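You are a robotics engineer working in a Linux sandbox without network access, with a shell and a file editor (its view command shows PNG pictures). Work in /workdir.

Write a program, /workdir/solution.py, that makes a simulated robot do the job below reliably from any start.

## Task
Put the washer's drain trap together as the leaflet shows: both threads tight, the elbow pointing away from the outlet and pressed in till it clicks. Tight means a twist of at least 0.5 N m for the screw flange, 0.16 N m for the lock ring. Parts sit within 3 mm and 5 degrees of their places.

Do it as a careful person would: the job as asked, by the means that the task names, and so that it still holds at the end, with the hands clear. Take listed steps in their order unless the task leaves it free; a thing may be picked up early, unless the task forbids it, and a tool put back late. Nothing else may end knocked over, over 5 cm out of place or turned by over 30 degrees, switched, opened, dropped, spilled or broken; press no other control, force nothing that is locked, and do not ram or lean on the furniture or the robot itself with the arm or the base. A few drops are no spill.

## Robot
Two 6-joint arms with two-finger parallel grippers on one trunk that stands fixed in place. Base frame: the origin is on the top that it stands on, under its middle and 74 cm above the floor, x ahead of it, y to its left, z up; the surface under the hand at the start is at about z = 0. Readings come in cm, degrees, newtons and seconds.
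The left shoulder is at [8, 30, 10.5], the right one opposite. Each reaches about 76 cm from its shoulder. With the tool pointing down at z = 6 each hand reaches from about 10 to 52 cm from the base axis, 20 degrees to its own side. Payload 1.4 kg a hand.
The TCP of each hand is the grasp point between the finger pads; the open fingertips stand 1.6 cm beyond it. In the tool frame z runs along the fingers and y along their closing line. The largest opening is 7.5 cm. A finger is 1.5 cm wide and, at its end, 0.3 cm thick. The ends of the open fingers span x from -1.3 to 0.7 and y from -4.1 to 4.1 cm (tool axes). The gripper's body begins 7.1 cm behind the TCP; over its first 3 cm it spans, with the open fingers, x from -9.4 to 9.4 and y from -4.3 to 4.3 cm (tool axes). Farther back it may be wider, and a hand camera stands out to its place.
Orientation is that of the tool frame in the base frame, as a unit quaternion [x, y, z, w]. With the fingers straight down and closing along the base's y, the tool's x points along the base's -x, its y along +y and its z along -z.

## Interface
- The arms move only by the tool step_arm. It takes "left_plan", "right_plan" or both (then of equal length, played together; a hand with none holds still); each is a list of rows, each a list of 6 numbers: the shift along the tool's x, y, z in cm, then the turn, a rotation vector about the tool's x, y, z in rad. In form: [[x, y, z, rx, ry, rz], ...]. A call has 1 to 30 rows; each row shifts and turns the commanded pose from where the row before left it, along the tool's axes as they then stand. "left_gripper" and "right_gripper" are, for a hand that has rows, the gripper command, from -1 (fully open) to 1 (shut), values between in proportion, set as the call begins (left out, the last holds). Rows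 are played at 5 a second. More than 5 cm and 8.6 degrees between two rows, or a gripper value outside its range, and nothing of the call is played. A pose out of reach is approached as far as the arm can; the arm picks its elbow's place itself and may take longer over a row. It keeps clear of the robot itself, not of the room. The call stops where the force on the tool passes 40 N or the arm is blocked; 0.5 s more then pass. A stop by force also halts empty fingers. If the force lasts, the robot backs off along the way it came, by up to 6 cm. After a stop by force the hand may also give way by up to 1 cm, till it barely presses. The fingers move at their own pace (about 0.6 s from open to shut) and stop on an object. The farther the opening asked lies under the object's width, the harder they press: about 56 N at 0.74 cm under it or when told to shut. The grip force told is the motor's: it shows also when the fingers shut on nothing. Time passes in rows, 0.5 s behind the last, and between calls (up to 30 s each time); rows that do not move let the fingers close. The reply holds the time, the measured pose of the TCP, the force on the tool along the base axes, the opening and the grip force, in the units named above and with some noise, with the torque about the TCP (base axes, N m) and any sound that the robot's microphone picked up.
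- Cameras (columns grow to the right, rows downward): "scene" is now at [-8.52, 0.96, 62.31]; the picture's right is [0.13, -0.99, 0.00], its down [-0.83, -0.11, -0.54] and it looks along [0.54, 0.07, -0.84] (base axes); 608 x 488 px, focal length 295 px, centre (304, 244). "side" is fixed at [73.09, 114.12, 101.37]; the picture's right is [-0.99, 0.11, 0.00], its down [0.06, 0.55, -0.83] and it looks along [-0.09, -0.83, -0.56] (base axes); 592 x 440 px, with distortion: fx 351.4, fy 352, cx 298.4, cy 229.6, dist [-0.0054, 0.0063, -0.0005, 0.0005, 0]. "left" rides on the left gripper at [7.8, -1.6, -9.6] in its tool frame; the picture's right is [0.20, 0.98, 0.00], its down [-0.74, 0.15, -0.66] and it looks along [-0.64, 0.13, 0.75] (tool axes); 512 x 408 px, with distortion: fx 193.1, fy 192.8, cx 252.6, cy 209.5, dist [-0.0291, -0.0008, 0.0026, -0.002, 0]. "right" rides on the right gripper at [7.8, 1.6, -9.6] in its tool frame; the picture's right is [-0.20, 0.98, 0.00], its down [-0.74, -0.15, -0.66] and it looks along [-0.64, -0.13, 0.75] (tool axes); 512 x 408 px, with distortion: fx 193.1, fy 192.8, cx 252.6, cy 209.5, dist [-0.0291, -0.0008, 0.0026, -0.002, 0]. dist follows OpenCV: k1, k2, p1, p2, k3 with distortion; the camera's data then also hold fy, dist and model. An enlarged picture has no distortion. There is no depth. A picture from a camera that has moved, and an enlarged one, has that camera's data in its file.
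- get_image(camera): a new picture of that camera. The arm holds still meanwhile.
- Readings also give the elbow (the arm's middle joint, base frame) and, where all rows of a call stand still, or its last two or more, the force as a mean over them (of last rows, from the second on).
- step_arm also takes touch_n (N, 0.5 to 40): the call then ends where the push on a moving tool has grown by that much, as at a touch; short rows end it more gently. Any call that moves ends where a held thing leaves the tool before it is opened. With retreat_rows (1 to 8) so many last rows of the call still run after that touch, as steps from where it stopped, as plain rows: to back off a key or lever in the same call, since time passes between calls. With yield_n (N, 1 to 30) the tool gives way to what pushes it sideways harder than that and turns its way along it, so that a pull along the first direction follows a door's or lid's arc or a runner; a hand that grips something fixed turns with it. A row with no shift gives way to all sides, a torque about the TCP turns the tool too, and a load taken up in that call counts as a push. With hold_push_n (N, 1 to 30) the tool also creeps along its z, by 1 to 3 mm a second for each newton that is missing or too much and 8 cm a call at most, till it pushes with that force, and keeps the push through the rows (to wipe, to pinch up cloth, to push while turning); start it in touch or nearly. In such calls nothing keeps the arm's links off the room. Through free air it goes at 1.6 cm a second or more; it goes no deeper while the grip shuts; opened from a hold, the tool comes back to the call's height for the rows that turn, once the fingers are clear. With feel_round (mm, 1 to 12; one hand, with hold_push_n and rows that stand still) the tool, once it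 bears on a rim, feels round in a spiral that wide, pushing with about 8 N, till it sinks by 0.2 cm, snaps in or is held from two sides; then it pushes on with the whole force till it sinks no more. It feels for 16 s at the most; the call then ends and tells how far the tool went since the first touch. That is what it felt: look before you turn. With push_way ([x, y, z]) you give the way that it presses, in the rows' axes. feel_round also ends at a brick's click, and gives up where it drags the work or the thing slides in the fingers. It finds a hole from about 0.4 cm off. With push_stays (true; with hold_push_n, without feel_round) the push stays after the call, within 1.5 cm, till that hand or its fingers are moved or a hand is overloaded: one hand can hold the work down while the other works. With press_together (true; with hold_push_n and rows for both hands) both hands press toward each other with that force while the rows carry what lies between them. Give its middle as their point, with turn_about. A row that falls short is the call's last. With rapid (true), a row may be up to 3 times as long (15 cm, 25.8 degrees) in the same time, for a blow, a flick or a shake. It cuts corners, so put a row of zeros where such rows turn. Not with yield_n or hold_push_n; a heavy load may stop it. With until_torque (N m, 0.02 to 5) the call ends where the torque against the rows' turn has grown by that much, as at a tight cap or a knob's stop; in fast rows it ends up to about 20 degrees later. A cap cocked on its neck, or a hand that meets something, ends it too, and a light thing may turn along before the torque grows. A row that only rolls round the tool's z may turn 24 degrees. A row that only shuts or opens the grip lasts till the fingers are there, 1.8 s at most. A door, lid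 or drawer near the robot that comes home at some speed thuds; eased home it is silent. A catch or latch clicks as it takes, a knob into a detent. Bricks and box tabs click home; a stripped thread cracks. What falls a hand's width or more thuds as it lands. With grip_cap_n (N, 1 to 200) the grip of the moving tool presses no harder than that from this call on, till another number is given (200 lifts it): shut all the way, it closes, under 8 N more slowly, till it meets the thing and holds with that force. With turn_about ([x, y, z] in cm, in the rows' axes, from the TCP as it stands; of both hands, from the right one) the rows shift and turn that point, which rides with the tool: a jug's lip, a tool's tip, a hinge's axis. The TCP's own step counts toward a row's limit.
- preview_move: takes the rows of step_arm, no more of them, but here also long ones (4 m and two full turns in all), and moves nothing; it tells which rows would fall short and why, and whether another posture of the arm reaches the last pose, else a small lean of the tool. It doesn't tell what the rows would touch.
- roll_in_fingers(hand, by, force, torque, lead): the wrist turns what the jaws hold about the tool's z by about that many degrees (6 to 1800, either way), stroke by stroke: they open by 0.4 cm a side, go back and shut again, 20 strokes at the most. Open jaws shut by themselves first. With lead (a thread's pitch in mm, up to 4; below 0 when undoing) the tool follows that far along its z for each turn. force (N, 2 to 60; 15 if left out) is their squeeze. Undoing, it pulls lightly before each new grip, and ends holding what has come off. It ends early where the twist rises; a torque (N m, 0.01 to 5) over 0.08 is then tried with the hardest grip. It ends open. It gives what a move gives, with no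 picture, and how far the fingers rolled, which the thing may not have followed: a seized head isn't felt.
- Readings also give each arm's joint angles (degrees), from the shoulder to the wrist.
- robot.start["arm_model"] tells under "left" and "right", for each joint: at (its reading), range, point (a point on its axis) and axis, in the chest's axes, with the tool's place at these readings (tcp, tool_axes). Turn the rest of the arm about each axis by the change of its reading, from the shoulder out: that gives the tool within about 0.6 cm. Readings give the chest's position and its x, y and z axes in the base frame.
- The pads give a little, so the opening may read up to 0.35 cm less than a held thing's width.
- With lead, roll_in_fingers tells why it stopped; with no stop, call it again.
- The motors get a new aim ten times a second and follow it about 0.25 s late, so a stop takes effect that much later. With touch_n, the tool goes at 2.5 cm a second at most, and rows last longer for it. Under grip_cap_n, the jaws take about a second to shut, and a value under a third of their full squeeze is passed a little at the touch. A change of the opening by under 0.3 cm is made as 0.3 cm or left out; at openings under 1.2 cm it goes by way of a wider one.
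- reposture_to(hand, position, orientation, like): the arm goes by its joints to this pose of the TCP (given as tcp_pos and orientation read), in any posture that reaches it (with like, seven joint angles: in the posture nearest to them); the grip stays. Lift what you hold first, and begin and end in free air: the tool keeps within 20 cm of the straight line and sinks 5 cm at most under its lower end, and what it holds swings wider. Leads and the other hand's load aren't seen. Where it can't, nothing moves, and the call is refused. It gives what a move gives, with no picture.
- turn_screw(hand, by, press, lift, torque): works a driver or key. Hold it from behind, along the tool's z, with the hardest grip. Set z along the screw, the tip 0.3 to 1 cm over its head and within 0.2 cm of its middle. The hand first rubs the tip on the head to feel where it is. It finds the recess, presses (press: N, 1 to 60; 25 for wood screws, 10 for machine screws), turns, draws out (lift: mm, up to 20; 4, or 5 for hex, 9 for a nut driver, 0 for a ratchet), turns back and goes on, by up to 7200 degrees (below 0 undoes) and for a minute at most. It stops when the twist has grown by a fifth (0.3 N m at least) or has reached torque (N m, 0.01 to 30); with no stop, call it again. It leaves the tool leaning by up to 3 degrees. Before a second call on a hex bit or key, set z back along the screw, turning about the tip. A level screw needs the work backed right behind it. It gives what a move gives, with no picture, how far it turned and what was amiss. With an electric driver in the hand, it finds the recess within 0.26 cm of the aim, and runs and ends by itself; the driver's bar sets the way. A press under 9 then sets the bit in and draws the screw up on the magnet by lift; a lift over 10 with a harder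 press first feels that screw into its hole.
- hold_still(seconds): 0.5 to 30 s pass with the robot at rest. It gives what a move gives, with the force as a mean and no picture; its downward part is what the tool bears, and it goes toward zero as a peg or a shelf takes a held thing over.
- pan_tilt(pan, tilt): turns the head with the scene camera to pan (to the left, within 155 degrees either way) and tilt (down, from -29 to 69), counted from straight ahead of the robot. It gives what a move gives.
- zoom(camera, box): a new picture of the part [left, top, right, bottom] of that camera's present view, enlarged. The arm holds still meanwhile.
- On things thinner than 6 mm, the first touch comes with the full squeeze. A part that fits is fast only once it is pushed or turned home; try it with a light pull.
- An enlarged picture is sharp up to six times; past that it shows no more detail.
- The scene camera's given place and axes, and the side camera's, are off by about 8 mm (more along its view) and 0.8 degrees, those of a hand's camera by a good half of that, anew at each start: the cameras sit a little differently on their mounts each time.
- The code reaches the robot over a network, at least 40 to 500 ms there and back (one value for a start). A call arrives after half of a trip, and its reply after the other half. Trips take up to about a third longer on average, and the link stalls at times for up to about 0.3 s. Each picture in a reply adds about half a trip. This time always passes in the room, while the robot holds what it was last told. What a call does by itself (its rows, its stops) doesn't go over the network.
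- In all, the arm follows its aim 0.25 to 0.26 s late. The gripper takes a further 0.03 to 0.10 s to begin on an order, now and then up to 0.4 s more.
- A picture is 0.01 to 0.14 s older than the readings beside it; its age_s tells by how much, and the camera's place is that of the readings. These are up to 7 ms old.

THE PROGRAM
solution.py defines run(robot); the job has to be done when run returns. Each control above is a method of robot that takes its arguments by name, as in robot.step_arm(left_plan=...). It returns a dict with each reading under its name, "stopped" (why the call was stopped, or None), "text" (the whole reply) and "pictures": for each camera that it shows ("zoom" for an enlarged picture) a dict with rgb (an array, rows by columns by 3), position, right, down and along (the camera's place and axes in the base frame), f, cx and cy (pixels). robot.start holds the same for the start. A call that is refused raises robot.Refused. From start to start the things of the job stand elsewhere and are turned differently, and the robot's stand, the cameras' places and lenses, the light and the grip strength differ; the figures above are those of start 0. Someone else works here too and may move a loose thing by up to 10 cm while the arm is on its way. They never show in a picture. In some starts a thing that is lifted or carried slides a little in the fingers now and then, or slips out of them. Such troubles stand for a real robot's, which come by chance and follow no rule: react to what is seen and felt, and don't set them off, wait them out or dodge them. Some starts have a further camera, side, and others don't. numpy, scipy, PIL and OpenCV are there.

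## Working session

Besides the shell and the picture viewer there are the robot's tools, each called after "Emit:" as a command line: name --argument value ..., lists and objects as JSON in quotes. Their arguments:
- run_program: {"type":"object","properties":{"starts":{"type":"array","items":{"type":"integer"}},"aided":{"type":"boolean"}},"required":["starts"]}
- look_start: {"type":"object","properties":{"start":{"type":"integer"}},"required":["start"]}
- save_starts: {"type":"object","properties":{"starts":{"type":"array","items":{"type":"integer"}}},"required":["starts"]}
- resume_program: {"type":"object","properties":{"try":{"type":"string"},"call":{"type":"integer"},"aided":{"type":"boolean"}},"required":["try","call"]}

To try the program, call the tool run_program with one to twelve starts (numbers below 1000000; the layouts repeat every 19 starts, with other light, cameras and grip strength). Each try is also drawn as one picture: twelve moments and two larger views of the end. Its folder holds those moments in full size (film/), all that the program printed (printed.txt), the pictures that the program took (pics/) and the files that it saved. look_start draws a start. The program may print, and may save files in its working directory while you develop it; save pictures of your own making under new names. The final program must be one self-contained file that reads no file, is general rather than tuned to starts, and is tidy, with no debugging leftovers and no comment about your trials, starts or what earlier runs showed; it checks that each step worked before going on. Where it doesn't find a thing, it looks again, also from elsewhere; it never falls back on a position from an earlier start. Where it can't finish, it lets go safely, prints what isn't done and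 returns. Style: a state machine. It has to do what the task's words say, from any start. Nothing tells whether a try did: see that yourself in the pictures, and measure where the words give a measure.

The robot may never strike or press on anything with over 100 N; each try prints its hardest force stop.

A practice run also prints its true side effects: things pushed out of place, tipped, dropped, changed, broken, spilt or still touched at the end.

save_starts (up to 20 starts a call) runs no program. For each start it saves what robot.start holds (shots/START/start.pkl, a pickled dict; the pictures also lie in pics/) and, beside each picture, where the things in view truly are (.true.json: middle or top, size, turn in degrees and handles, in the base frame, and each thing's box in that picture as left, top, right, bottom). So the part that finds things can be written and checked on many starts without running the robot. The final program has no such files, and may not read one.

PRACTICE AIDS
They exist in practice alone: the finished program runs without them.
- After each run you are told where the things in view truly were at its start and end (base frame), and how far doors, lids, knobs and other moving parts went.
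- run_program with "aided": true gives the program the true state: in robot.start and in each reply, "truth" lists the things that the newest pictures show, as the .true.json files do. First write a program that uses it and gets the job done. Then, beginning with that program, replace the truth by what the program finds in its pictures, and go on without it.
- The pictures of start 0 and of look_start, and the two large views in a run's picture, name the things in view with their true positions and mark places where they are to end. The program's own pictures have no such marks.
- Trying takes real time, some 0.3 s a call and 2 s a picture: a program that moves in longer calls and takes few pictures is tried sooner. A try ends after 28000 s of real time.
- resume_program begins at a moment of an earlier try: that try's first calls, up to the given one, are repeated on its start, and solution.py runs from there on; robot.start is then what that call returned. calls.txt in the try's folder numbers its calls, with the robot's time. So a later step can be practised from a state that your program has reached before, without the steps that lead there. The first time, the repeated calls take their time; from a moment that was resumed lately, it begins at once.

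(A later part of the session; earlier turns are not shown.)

View /workdir/tmp/a.png

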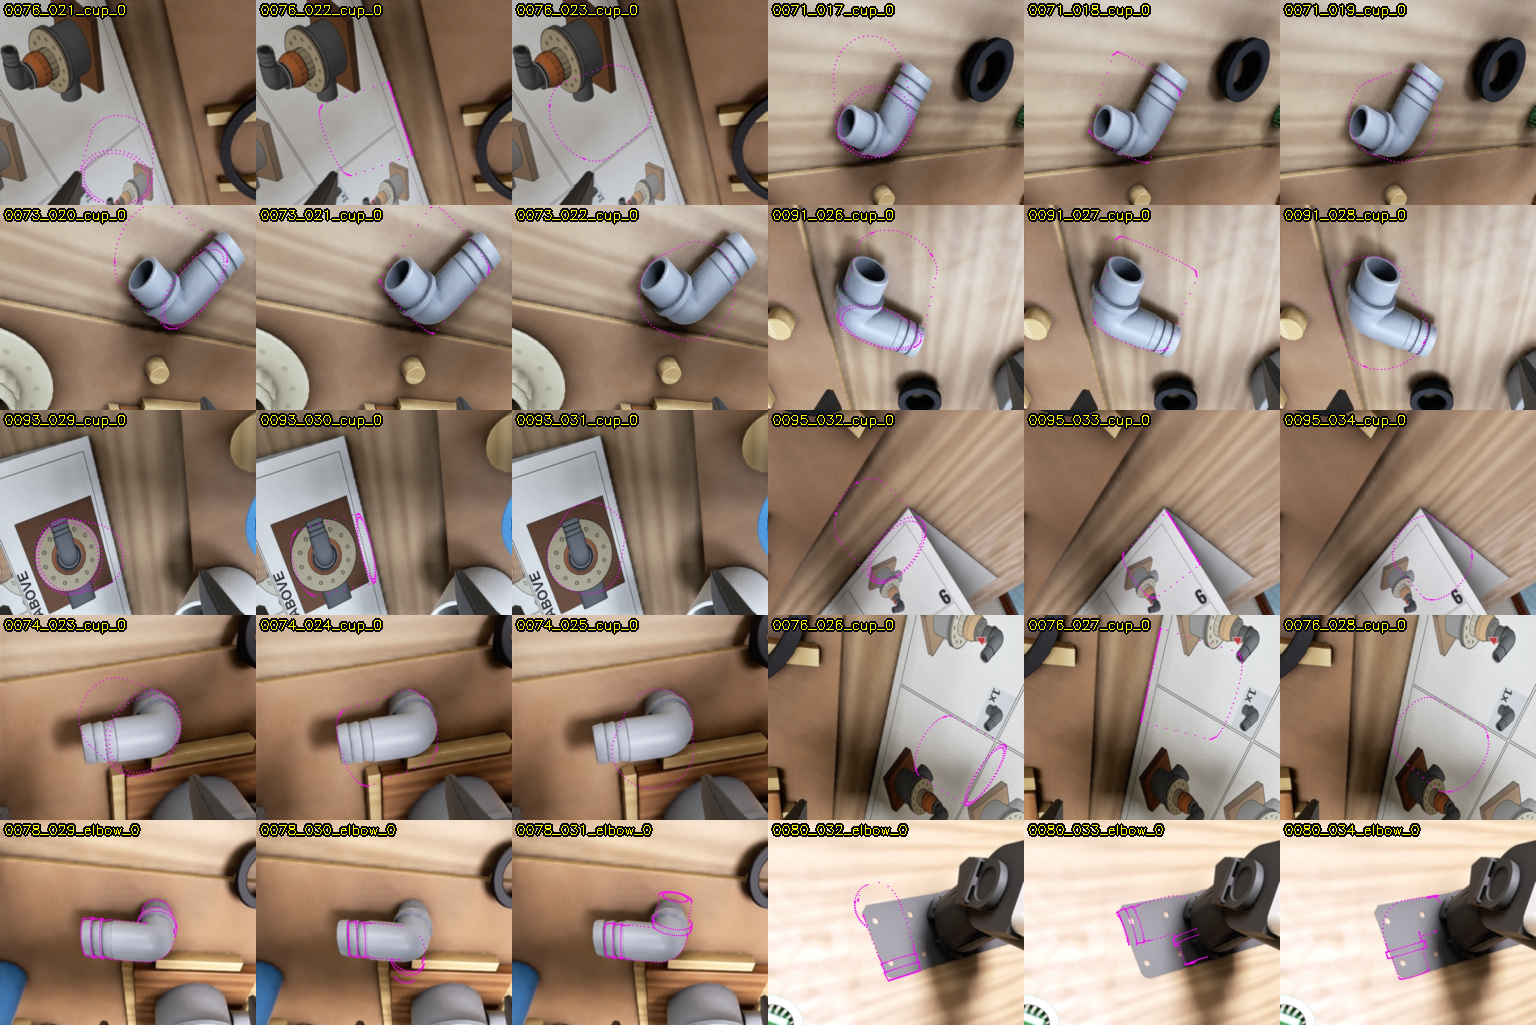

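```bash
cd /workdir; ls; ls lib; wc -l lib/*.py
```

```text
__pycache__
dev.py
harness.py
lib
mont.py
pics
rec.py
runs
shots
solution.py
src
start0
tmp
__pycache__
a_geom.py
b_solids.py
c_vision.py
d_things.py
e_arm.py
f_scene.py
g_hands.py
h_job.py
  113 lib/a_geom.py
  192 lib/b_solids.py
  227 lib/c_vision.py
  120 lib/d_things.py
  235 lib/e_arm.py
  340 lib/f_scene.py
  189 lib/g_hands.py
   88 lib/h_job.py
 1504 total
```

```bash
cd /workdir; cat lib/a_geom.py lib/b_solids.py lib/c_vision.py
```

```text
from dataclasses import dataclass

import cv2
import numpy as np
from numpy.lib.stride_tricks import sliding_window_view
from scipy.optimize import least_squares
from scipy.spatial import ConvexHull
from scipy.spatial.transform import Rotation

# Lengths are in cm, angles in rad, poses are 4 x 4 matrices.
DEG = np.pi / 180
X, Y, Z = np.eye(3)


# ---------------------------------------------------------------------------------------------------------- geometry

def norm(v):
    return np.linalg.norm(v, axis=-1)


def unit(v):
    v = np.asarray(v, float)
    return v / np.maximum(norm(v), 1e-12)[..., None]


def rot(vector):
    return Rotation.from_rotvec(vector).as_matrix()


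def turn(axis, angle):
    """Rotation(s) about axis 0, 1 or 2."""
    angle = np.asarray(angle, float)
    i, j = (axis + 1) % 3, (axis + 2) % 3
    R = np.zeros(angle.shape + (3, 3))
    R[..., axis, axis] = 1
    R[..., i, i] = R[..., j, j] = np.cos(angle)
    R[..., j, i] = np.sin(angle)
    R[..., i, j] = -np.sin(angle)
    return R


def pose(R=np.eye(3), p=(0, 0, 0)):
    T = np.zeros(np.broadcast_shapes(R.shape[:-2], np.shape(p)[:-1]) + (4, 4))
    T[..., :3, :3], T[..., :3, 3], T[..., 3, 3] = R, p, 1
    return T


def shift(x=0., y=0., z=0.):
    return pose(p=np.stack(np.broadcast_arrays(x, y, z), -1))


def spin(angle):
    return pose(turn(2, angle))


def inv(T):
    return np.linalg.inv(T)


def apply(T, points):
    """Points moved by a pose; a stack of poses gives a stack of results."""
    moved = np.asarray(points) @ np.swapaxes(T[..., :3, :3], -1, -2)
    return moved + (T[..., None, :3, 3] if np.ndim(points) > 1 else T[..., :3, 3])


def nudge(T, twist, pivot):
    """The pose shifted by twist[:3] and turned by twist[3:] about a point of the outer frame."""
    R = rot(twist[3:])
    return pose(R, pivot + twist[:3] - R @ pivot) @ T


def twist_to(A, B, pivot):
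    """The twist that nudges pose A to pose B."""
    M = B @ inv(A)
    return np.concatenate([apply(M, pivot) - pivot, Rotation.from_matrix(M[..., :3, :3]).as_rotvec()], -1)


def from_twist(twist):
    return pose(rot(twist[3:]), twist[:3])


def between(A, B, count, pivot):
    """Poses from just after A to B; the pivot, a point that rides along, goes straight."""
    about = apply(A, pivot)
    twist = twist_to(A, B, about)
    return np.array([nudge(A, twist * (k + 1) / count, about) for k in range(count)])


def spread(shifts, turns, axes=np.eye(3)):
    """Covariance of a twist from its deviations along and about the given axes."""
    R = np.kron(np.eye(2), axes)
    return R @ np.diag(np.r_[np.ones(3) * shifts, np.ones(3) * turns] ** 2) @ R.T


def tilt_of(T):
    return np.arccos(np.clip(T[2, 2], -1, 1))


def heading_of(v):
    return np.arctan2(v[..., 1], v[..., 0])


def wrap(angle):
    return (angle + np.pi) % (2 * np.pi) - np.pi


def levelled(T):
    """The rotation of a pose, tipped the shortest way until its z is upright."""
    return rot(unit(np.cross(T[:3, 2], Z)) * tilt_of(T)) @ T[:3, :3]


def midpoints(count):
    return (np.arange(count) + .5) / count
from a_geom import *


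# ------------------------------------------------------------------------------------------------------------ solids
# Each solid gives edges(eye): points, tangents, normals and weights of the lines that show in a picture;
# hits(eye, points): the share of the way to each point at which a ray meets it; gap(points): signed distances;
# and skin: points on its surface.

class Lathe:
    """A turned body. Profile rows are (r, z, mark); a corner with a negative mark shows only as a contour."""

    def __init__(self, profile):
        profile = np.array(profile, float)
        self.a, self.b, self.mark = profile[:, :2], np.roll(profile[:, :2], -1, 0), profile[:, 2]
        self.normal = unit(self.b - self.a)[:, ::-1] * [1, -1]
        self.length = norm(self.b - self.a)
        section = [a + t * (b - a) for a, b, n in zip(self.a, self.b, self.length)
                   for t in np.arange(0, 1, 1 / np.ceil(n / 1.2))]
        self.skin = self.revolve(np.array(section), 20)

    @staticmethod
    def revolve(section, count):
        return (turn(2, midpoints(count) * 2 * np.pi)[:, :, ::2] @ section.T).transpose(2, 0, 1).reshape(-1, 3)

    def circles(self, eye):
        count, marked = 56, self.mark != 0
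        after, before = self.normal[marked], np.roll(self.normal, 1, 0)[marked]
        points = self.revolve(self.a[marked], count)
        faces = [((eye - points) * self.revolve(n, count)).sum(1) > 0 for n in (after, before)]
        mark = np.repeat(self.mark[marked], count)
        weights = np.where(faces[0] != faces[1], np.abs(mark), np.maximum(mark, 0) * faces[0])
        return (points, unit(np.cross(Z, points)), self.revolve(unit(after + before), count),
                weights * 2 * np.pi * norm(points[:, :2]) / count)

    def flanks(self, eye, side):
        count, outer = 7, self.normal[:, 0] > .3
        at = (self.a[outer, None] + midpoints(count)[:, None] * (self.b - self.a)[outer, None]).reshape(-1, 2)
        n = np.repeat(self.normal[outer], count, 0)
        cos = (at[:, 0] - n[:, 1] * (eye[2] - at[:, 1]) / n[:, 0]) / max(norm(eye[:2]), 1e-6)
        out = turn(2, heading_of(eye) + side * np.arccos(np.clip(cos, -1, 1)))[:, :, 0]
        return (at[:, :1] * out + at[:, 1:] * Z, n[:, :1] * Z - n[:, 1:] * out, n[:, :1] * out + n[:, 1:] * Z,
                np.repeat(self.length[outer] / count, count) * (np.abs(cos) < 1))

    def edges(self, eye):
        return join([self.circles(eye), self.flanks(eye, 1), self.flanks(eye, -1)])

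    def hits(self, eye, points):
        ray = points - eye
        (r0, z0), (dr, dz) = self.a.T, (self.b - self.a).T
        dz = np.where(np.abs(dz) < 1e-3, 1e-3, dz)
        radius, growth = r0 + dr / dz * (eye[2] - z0), ray[:, 2:] * dr / dz
        a = (ray[:, :2] ** 2).sum(1)[:, None] - growth ** 2 + 1e-12
        b = (ray[:, :2] @ eye[:2])[:, None] - radius * growth
        square = b * b - a * (eye[:2] @ eye[:2] - radius ** 2)
        t = (-b + np.array([-1, 1])[:, None, None] * np.sqrt(np.abs(square))) / a
        along = (eye[2] + t * ray[:, 2:] - z0) / dz
        return np.where((square > 0) & (along >= 0) & (along <= 1) & (t > 0), t, np.inf).min((0, 2))

    def gap(self, points):
        p, side = np.c_[norm(points[:, :2]), points[:, 2]][:, None] - self.a, self.b - self.a
        t = np.clip((p * side).sum(2) / self.length ** 2, 0, 1)
        crossed = ((p[..., 1] > 0) != (p[..., 1] > side[:, 1])) & ((p * self.normal).sum(2) * side[:, 1] < 0)
        return norm(p - t[..., None] * side).min(1) * np.where(crossed.sum(1) % 2, -1, 1)


class Hull:
    """A convex body; lines are pairs of corners whose edge shows."""

    def __init__(self, corners, lines=(), mark=1.):
        self.skin = np.array(corners, float)
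        self.planes = np.unique(ConvexHull(self.skin).equations.round(6), axis=0)
        points, tangents, weights = [np.zeros((0, 3))], [np.zeros((0, 3))], [[]]
        for a, b in (self.skin[list(line)] for line in lines):
            count = int(np.clip(norm(b - a) * 2, 10, 40))
            points.append(a + midpoints(count)[:, None] * (b - a))
            tangents.append(np.tile(unit(b - a), (count, 1)))
            weights.append(np.full(count, mark * norm(b - a) / count))
        points = np.concatenate(points)
        normals = unit((self.heights(points) > -.02) @ self.planes[:, :3])
        self.lines = points, np.concatenate(tangents), normals, np.concatenate(weights)

    def heights(self, points):
        return points @ self.planes[:, :3].T + self.planes[:, 3]

    def edges(self, eye):
        return self.lines

    def hits(self, eye, points):
        rate = (points - eye) @ self.planes[:, :3].T + 1e-12
        t = -self.heights(eye) / rate
        near, far = np.where(rate < 0, t, -np.inf).max(1), np.where(rate > 0, t, np.inf).min(1)
        return np.where((near < far) & (near > 0), near, np.inf)

    def gap(self, points):
        return self.heights(points).max(1)


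def block(xs, ys, zs, mark=0.):
    """A box whose top edges show."""
    corners = [(x, y, z) for z in zs for y in ys for x in xs]
    return Hull(corners, [(4, 5), (5, 7), (7, 6), (6, 4)] if mark else (), mark)


class Bend:
    """A quarter turn of round tube about a centre, from direction u to direction v."""

    def __init__(self, centre, u, v, radius, tube):
        angle = midpoints(12)[:, None] * np.pi / 2
        self.out, self.tangent = np.cos(angle) * u + np.sin(angle) * v, np.cos(angle) * v - np.sin(angle) * u
        self.spine, self.radius, self.tube = centre + radius * self.out, radius, tube
        across = np.cross(u, v)
        self.skin = np.concatenate([self.spine + tube * (np.cos(a) * self.out + np.sin(a) * across)
                                    for a in np.arange(-2, 3) * np.pi / 4])

    def edges(self, eye):
        sight = eye - self.spine
        sight -= self.tangent * (sight * self.tangent).sum(1)[:, None]
        cos, sight = np.minimum(self.tube / norm(sight), 1)[:, None], unit(sight)
        lines = []
        for side in (1, -1):
            n = cos * sight + side * np.sqrt(1 - cos ** 2) * np.cross(self.tangent, sight)
            length = np.maximum(self.radius + self.tube * (n * self.out).sum(1), 0) * np.pi / 2 / len(n)
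            lines.append((self.spine + self.tube * n, self.tangent, n, length))
        return join(lines)

    def hits(self, eye, points):
        centres, ray = self.spine - eye, points - eye
        a, b = (ray * ray).sum(1)[:, None], ray @ centres.T
        square = b * b - a * ((centres ** 2).sum(1) - self.tube ** 2)
        return np.where((square > 0) & (b > 0), (b - np.sqrt(np.abs(square))) / a, np.inf).min(1)

    def gap(self, points):
        return norm(points[:, None] - self.spine).min(1) - self.tube


class Placed:
    """A solid or a shape at a pose."""

    def __init__(self, shape, place):
        self.shape, self.place, self.back, self.skin = shape, place, inv(place), apply(place, shape.skin)

    def edges(self, eye):
        points, tangents, normals, weights = self.shape.edges(apply(self.back, eye))
        R = self.place[:3, :3]
        return apply(self.place, points), tangents @ R.T, normals @ R.T, weights

    def hits(self, eye, points):
        return self.shape.hits(apply(self.back, eye), apply(self.back, points))

    def gap(self, points):
        return self.shape.gap(apply(self.back, points))


def join(pieces):
    return [np.concatenate(column) for column in zip(*pieces)]


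def bounding_ball(points):
    centre = (points.min(0) + points.max(0)) / 2
    return centre, norm(points - centre).max() * 1.02


class Shape:
    """Solids that move as one. The tint names its colour; of a plain shape only the contour shows."""

    def __init__(self, *solids, tint=None, plain=False):
        self.solids, self.tint, self.plain = solids, tint, plain
        self.balls = [bounding_ball(solid.skin) for solid in solids]
        self.skin = np.concatenate([solid.skin for solid in solids])
        self.centre, self.radius = bounding_ball(self.skin)

    def edges(self, eye):
        return join([solid.edges(eye) for solid in self.solids])

    def hits(self, eye, points):
        rays, first = unit(points - eye), np.full(len(points), np.inf)
        for solid, (centre, radius) in zip(self.solids, self.balls):
            near = (rays @ (centre - eye)) ** 2 > norm(centre - eye) ** 2 - radius ** 2
            if near.any():
                first[near] = np.minimum(first[near], solid.hits(eye, points[near]))
        return first

    def gap(self, points, within=7.):
        """Distances to the shape; those above `within` are only lower bounds."""
        least = np.full(len(points), np.inf)
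        for solid, (centre, radius) in zip(self.solids, self.balls):
            gap = norm(points - centre) - radius
            near = gap < np.minimum(least, within)
            if near.any():
                gap[near] = solid.gap(points[near])
            least = np.minimum(least, gap)
        return least
from b_solids import *


# ------------------------------------------------------------------------------------------------------------ vision

def above(value, width):
    return .5 + .5 * np.tanh(value / width)


# How well a pixel suits each colour, from log(red / green), log(blue / green) and its brightness among the rest.
TINTS = {
    'blue': lambda r, b, light: above(b - r - .55, .25),
    'green': lambda r, b, light: above(-r - b - .4, .2) * above(-r - .1, .15) * above(-b - .05, .15),
    'orange': lambda r, b, light: above(r - .36, .12) * above(-b - .68, .22),
    'grey': lambda r, b, light: above(b - r + .14, .13) * above(.55 - b + r, .2) * above(r + b + .3, .15)
    * above(light - .35, .15),
    'white': lambda r, b, light: above(b - r + .28, .13) * above(.4 - b + r, .2) * above(r + b + .3, .15)
    * above(light - .7, .3),
    'cream': lambda r, b, light: above(b - r + .42, .13) * above(.05 - b + r, .13) * above(r + .15, .1)
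    * above(light - .8, .3),
    'black': lambda r, b, light: above(.55 - light, .2) * above(b - r + .55, .25),
}


def camera_pose(picture):
    axes = np.array([picture['right'], picture['down'], picture['along']]).T
    return pose(Rotation.from_matrix(axes).as_matrix(), picture['position'])


class View:
    """An undistorted picture, the pose it was taken from, how sure that pose is and what stood in the way."""

    def __init__(self, picture, camera, slack, blockers, cast):
        self.image = cv2.GaussianBlur(np.asarray(picture['rgb'], np.float32), (0, 0), .9)
        self.f, self.middle = picture['f'], np.array([picture['cx'], picture['cy']]) - .5
        self.size = np.array(self.image.shape[1::-1])
        self.camera, self.slack, self.blockers, self.cast = camera, slack, blockers, cast
        self.tints, self.maps = {}, {}

    def project(self, points):
        local = apply(inv(self.camera), points)
        return local[..., :2] / np.maximum(local[..., 2:], 1e-3) * self.f + self.middle

    def depth(self, points):
        return (points - self.camera[:3, 3]) @ self.camera[:3, 2]

    def shows(self, points, but=None):
        """Which points lie in the picture with nothing in front of them, the shape `but` aside."""
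        pixels = self.project(points)
        seen = ((pixels > 3) & (pixels < self.size - 4)).all(1) & (self.depth(points) > 2)
        for shape, T in self.blockers:
            if shape is not but and seen.any():
                back = inv(T)
                seen[seen] = shape.hits(apply(back, self.camera[:3, 3]), apply(back, points[seen])) > 1
        return seen

    def chroma(self):
        log = np.log(self.image + 12)
        return log[..., ::2] - log[..., 1:2]

    def likeness(self, tint):
        if tint not in self.tints:
            red, blue = np.moveaxis(self.chroma() - self.cast, 2, 0)
            light = self.image.mean(2) + 8
            self.tints[tint] = TINTS[tint](red, blue, light / np.percentile(light, 60)).astype(np.float32)
        return self.tints[tint]

    def edge_maps(self, scale):
        """Agreement of a shrunk picture with an edge in each of twelve directions."""
        if scale not in self.maps:
            small = cv2.resize(self.image, None, fx=scale, fy=scale, interpolation=cv2.INTER_AREA)
            gx, gy = cv2.Sobel(small, -1, 1, 0, scale=1 / 8), cv2.Sobel(small, -1, 0, 1, scale=1 / 8)
            xx, yy, xy = [g.mean(2) * 125 / (small.mean(2) + 25) for g in (gx * gx, gy * gy, gx * gy)]
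            angle = np.arange(12)[:, None, None] * np.pi / 6
            maps = ((xx - yy) * np.cos(angle) + 2 * xy * np.sin(angle)) / (xx + yy + 36)
            self.maps[scale] = np.maximum(maps, .3 * maps).astype(np.float32)
        return self.maps[scale]


def sample(image, pixels):
    pixels = np.clip(pixels, -1e4, 1e4).astype(np.float32)
    return cv2.remap(image, pixels[..., 0], pixels[..., 1], cv2.INTER_LINEAR, borderMode=cv2.BORDER_REPLICATE)


class Outline:
    """The edges of a shape that a view should show. On the contour the pixel normals point outward."""

    def __init__(self, view, shape, T):
        eye = apply(inv(T), view.camera[:3, 3])
        points, tangents, normals, weights = shape.edges(eye)
        lifted = points + .03 * normals
        keep = weights > 0
        keep[keep] = shape.hits(eye, lifted[keep]) > 1
        in_all = weights[keep].sum()
        keep[keep] = view.shows(apply(T, lifted[keep]), but=shape)
        self.share = weights[keep].sum() / max(in_all, 1e-9)
        points, tangents, weights = points[keep], tangents[keep], weights[keep]
        pixels = view.project(apply(T, points))
        along = (view.project(apply(T, points + .01 * tangents)) - pixels) * 100
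        normals, side = unit(along)[:, ::-1] * [1, -1], np.zeros(len(points))
        if shape.tint or shape.plain:
            aside = .06 * normals @ view.camera[:3, :2].T @ T[:3, :3]
            side = 1. * np.isfinite(shape.hits(eye, points - aside)) - np.isfinite(shape.hits(eye, points + aside))
        used = (side != 0) | (not shape.plain)
        self.index = np.flatnonzero(keep)[used]
        self.points, self.pixels, self.contour = points[used], pixels[used], side[used] != 0
        self.normals = (normals * np.where(side < 0, -1, 1)[:, None])[used]
        self.lengths = (weights * norm(along))[used]
        self.weights = np.minimum(self.lengths, 8) / 8

    def peaks(self, view, tint, reach):
        """Offsets along the normals, and strengths, of the four clearest edges near each point."""
        steps = np.arange(-reach - 3, reach + 4.)
        across = self.pixels[:, None] + steps[:, None] * self.normals[:, None]
        along = self.normals[:, None, ::-1] * [-1.5, 1.5]
        colour = sum(sample(view.image, across + k * along) for k in (-1, 0, 1))[:, 1:-1] / 3
        slope = np.sqrt(((colour[:, 2:] - colour[:, :-2]) ** 2).mean(2) * 31 / (colour[:, 1:-1].mean(2) + 25))
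        a, b, c = slope[:, :-2], slope[:, 1:-1], slope[:, 2:]
        offsets = steps[3:-3] + np.clip(.5 * (a - c) / np.minimum(a - 2 * b + c, -1e-6), -1, 1)
        strengths = np.where((b > a) & (b >= c), b * b / (b * b + 20), 0)
        if tint:
            like = sample(view.likeness(tint), across)
            inner, outer = like[:, :-6], like[:, 6:]
            strengths *= np.where(self.contour[:, None], (.4 + .6 * inner) * (1 - .35 * outer),
                                  .4 + .6 * np.maximum(inner, outer))
        best = np.argsort(-strengths, 1)[:, :4]
        return np.take_along_axis(offsets, best, 1), np.take_along_axis(strengths, best, 1)

    def pull(self, view, T, peaks, width, pivot):
        """Normal equations for a twist of the shape onto the edges within about `width` pixels, and the match."""
        points = apply(T, self.points)
        pixels = view.project(points)
        misses = peaks[0] - ((pixels - self.pixels) * self.normals).sum(1)[:, None]
        trust = peaks[1] * np.exp(-.5 * (misses / width) ** 2)
        miss, trust = misses[np.arange(len(trust)), trust.argmax(1)], trust.max(1) * self.weights
        slope = np.c_[self.normals * view.f, -(self.normals * (pixels - view.middle)).sum(1)]
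        slope = slope @ view.camera[:3, :3].T / view.depth(points)[:, None]
        J = np.c_[slope, np.cross(points - pivot, slope)]
        weighted = J.T * trust / (2 * width) ** 2
        return weighted @ J, weighted @ miss, trust.sum()


def slide(view, shape, T, reach, grain):
    """The best match of a shape moved across the view by up to `reach`, in steps of about `grain`: score, pose."""
    outline = Outline(view, shape, T)
    if len(outline.points) < 12:
        return -1., T
    per_cm = view.f / view.depth(apply(T, shape.centre))
    scale = 1 / max(1, round(per_cm * grain))
    span = max(1, int(reach * per_cm * scale))
    layers, pixels = view.edge_maps(scale), outline.pixels
    layer = (heading_of(outline.normals) / np.pi * 12).round().astype(int) % 12
    weights = outline.lengths / outline.lengths.sum()
    if shape.tint and outline.contour.any():
        like = cv2.resize(view.likeness(shape.tint), layers.shape[:0:-1], interpolation=cv2.INTER_AREA)
        rim, out = pixels[outline.contour], outline.normals[outline.contour] * 1.5 / scale
        share = .4 * weights[outline.contour] / weights[outline.contour].sum()
        layers, pixels = np.concatenate([layers, like[None]]), np.concatenate([pixels, rim - out, rim + out])
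        layer, weights = np.r_[layer, np.full(2 * len(rim), 12)], np.r_[weights, share, -share]
    u, v = np.clip((pixels + .5) * scale, 0, np.array(layers.shape[:0:-1]) - 1).astype(int).T
    windows = sliding_window_view(np.pad(layers, ((0, 0), (span, span), (span, span))), (2 * span + 1,) * 2, (1, 2))
    scores = np.tensordot(weights.astype(np.float32), windows[layer, v, u], 1)
    step = (np.array(np.unravel_index(scores.argmax(), scores.shape))[::-1] - span) / scale / per_cm
    return float(scores.max()), pose(p=view.camera[:3, :2] @ step) @ T


@dataclass
class Fit:
    pose: np.ndarray
    score: float            # how well the edges match, 0 to 1, in the views that show the shape
    share: float            # how much of the outline the best view shows
    evidence: float         # the length of matched edges, less a toll on all that should show
    information: np.ndarray


def fit(views, shapes, guess, doubt, starts=None, coarse=.15, pivot=None):
    """Fits one pose to the edges in all views. The guess has covariance `doubt`; each view may differ by its slack."""
    shapes = shapes if isinstance(shapes, list) else [shapes] * len(views)
    pivot = shapes[0].centre if pivot is None else pivot
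    poses = [guess] + (list(starts) if starts else [guess] * len(views))
    for stage in (1., .6, .35, 0.):
        widths = [max(1.2, stage * coarse * view.f / view.depth(apply(guess, pivot)), 3 * stage) for view in views]
        outlines = [Outline(*each) for each in zip(views, shapes, poses[1:])]
        usable = [k for k, outline in enumerate(outlines) if len(outline.points) >= 12]
        if not usable:
            return Fit(guess, 0., 0., -np.inf, np.zeros((6, 6)))
        peaks = {k: outlines[k].peaks(views[k], shapes[k].tint, int(2.5 * widths[k] + 1)) for k in usable}
        for _ in range(4):
            about = apply(poses[0], pivot)
            A, b = np.zeros((len(poses), 6, len(poses), 6)), np.zeros((len(poses), 6))
            A[0, :, 0] = inv(doubt)
            b[0] = inv(doubt) @ twist_to(poses[0], guess, about)
            information, matched = np.zeros((6, 6)), 0.
            for k, view in enumerate(views, 1):
                tie = inv(view.slack)
                A[0, :, 0] += tie
                A[k, :, k], A[0, :, k], A[k, :, 0] = tie, -tie, -tie
                b[k] = tie @ twist_to(poses[k], poses[0], about)
                b[0] -= b[k]
                if k - 1 in usable:
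                    H, g, trust = outlines[k - 1].pull(view, poses[k], peaks[k - 1], widths[k - 1], about)
                    A[k, :, k] += H
                    b[k] += g
                    information, matched = information + H, matched + trust
            steps = np.linalg.solve(A.reshape(b.size, -1), b.ravel()).reshape(-1, 6)
            poses = [nudge(T, step, about) for T, step in zip(poses, steps)]
    due = sum(outlines[k].weights.sum() for k in usable)
    return Fit(poses[0], matched / due, max(outline.share for outline in outlines), matched - .25 * due, information)


def locate(views, shape, guesses, doubt, reach, grain=.12, broods=0, pivot=None):
    """Slides guesses over the views, tries random variations of the best ones, then fits those that match most."""
    def tried(guess, starts, reach):
        scores, starts = zip(*[slide(view, shape, T, reach, grain) for view, T in zip(views, starts)])
        return sum(scores), guess, starts

    pivot = shape.centre if pivot is None else pivot
    random = np.random.default_rng(0)
    best = sorted((tried(guess, [guess] * len(views), reach) for guess in guesses), key=lambda each: -each[0])[:4]
    for size in np.geomspace(1, .3, broods):
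        for _, guess, starts in (best * 20)[:20]:
            twist = size * random.multivariate_normal(np.zeros(6), doubt)
            starts = [nudge(T, twist, apply(T, pivot)) for T in starts]
            best.append(tried(guess, starts, min(reach, .5 + norm(twist[:3]) + 5 * norm(twist[3:]))))
        best = sorted(best, key=lambda each: -each[0])[:4]
    fits = [fit(views, shape, guess, doubt, starts, 1.3 * grain, pivot) for _, guess, starts in best[:3]]
    return max(fits, key=lambda found: found.evidence)
```

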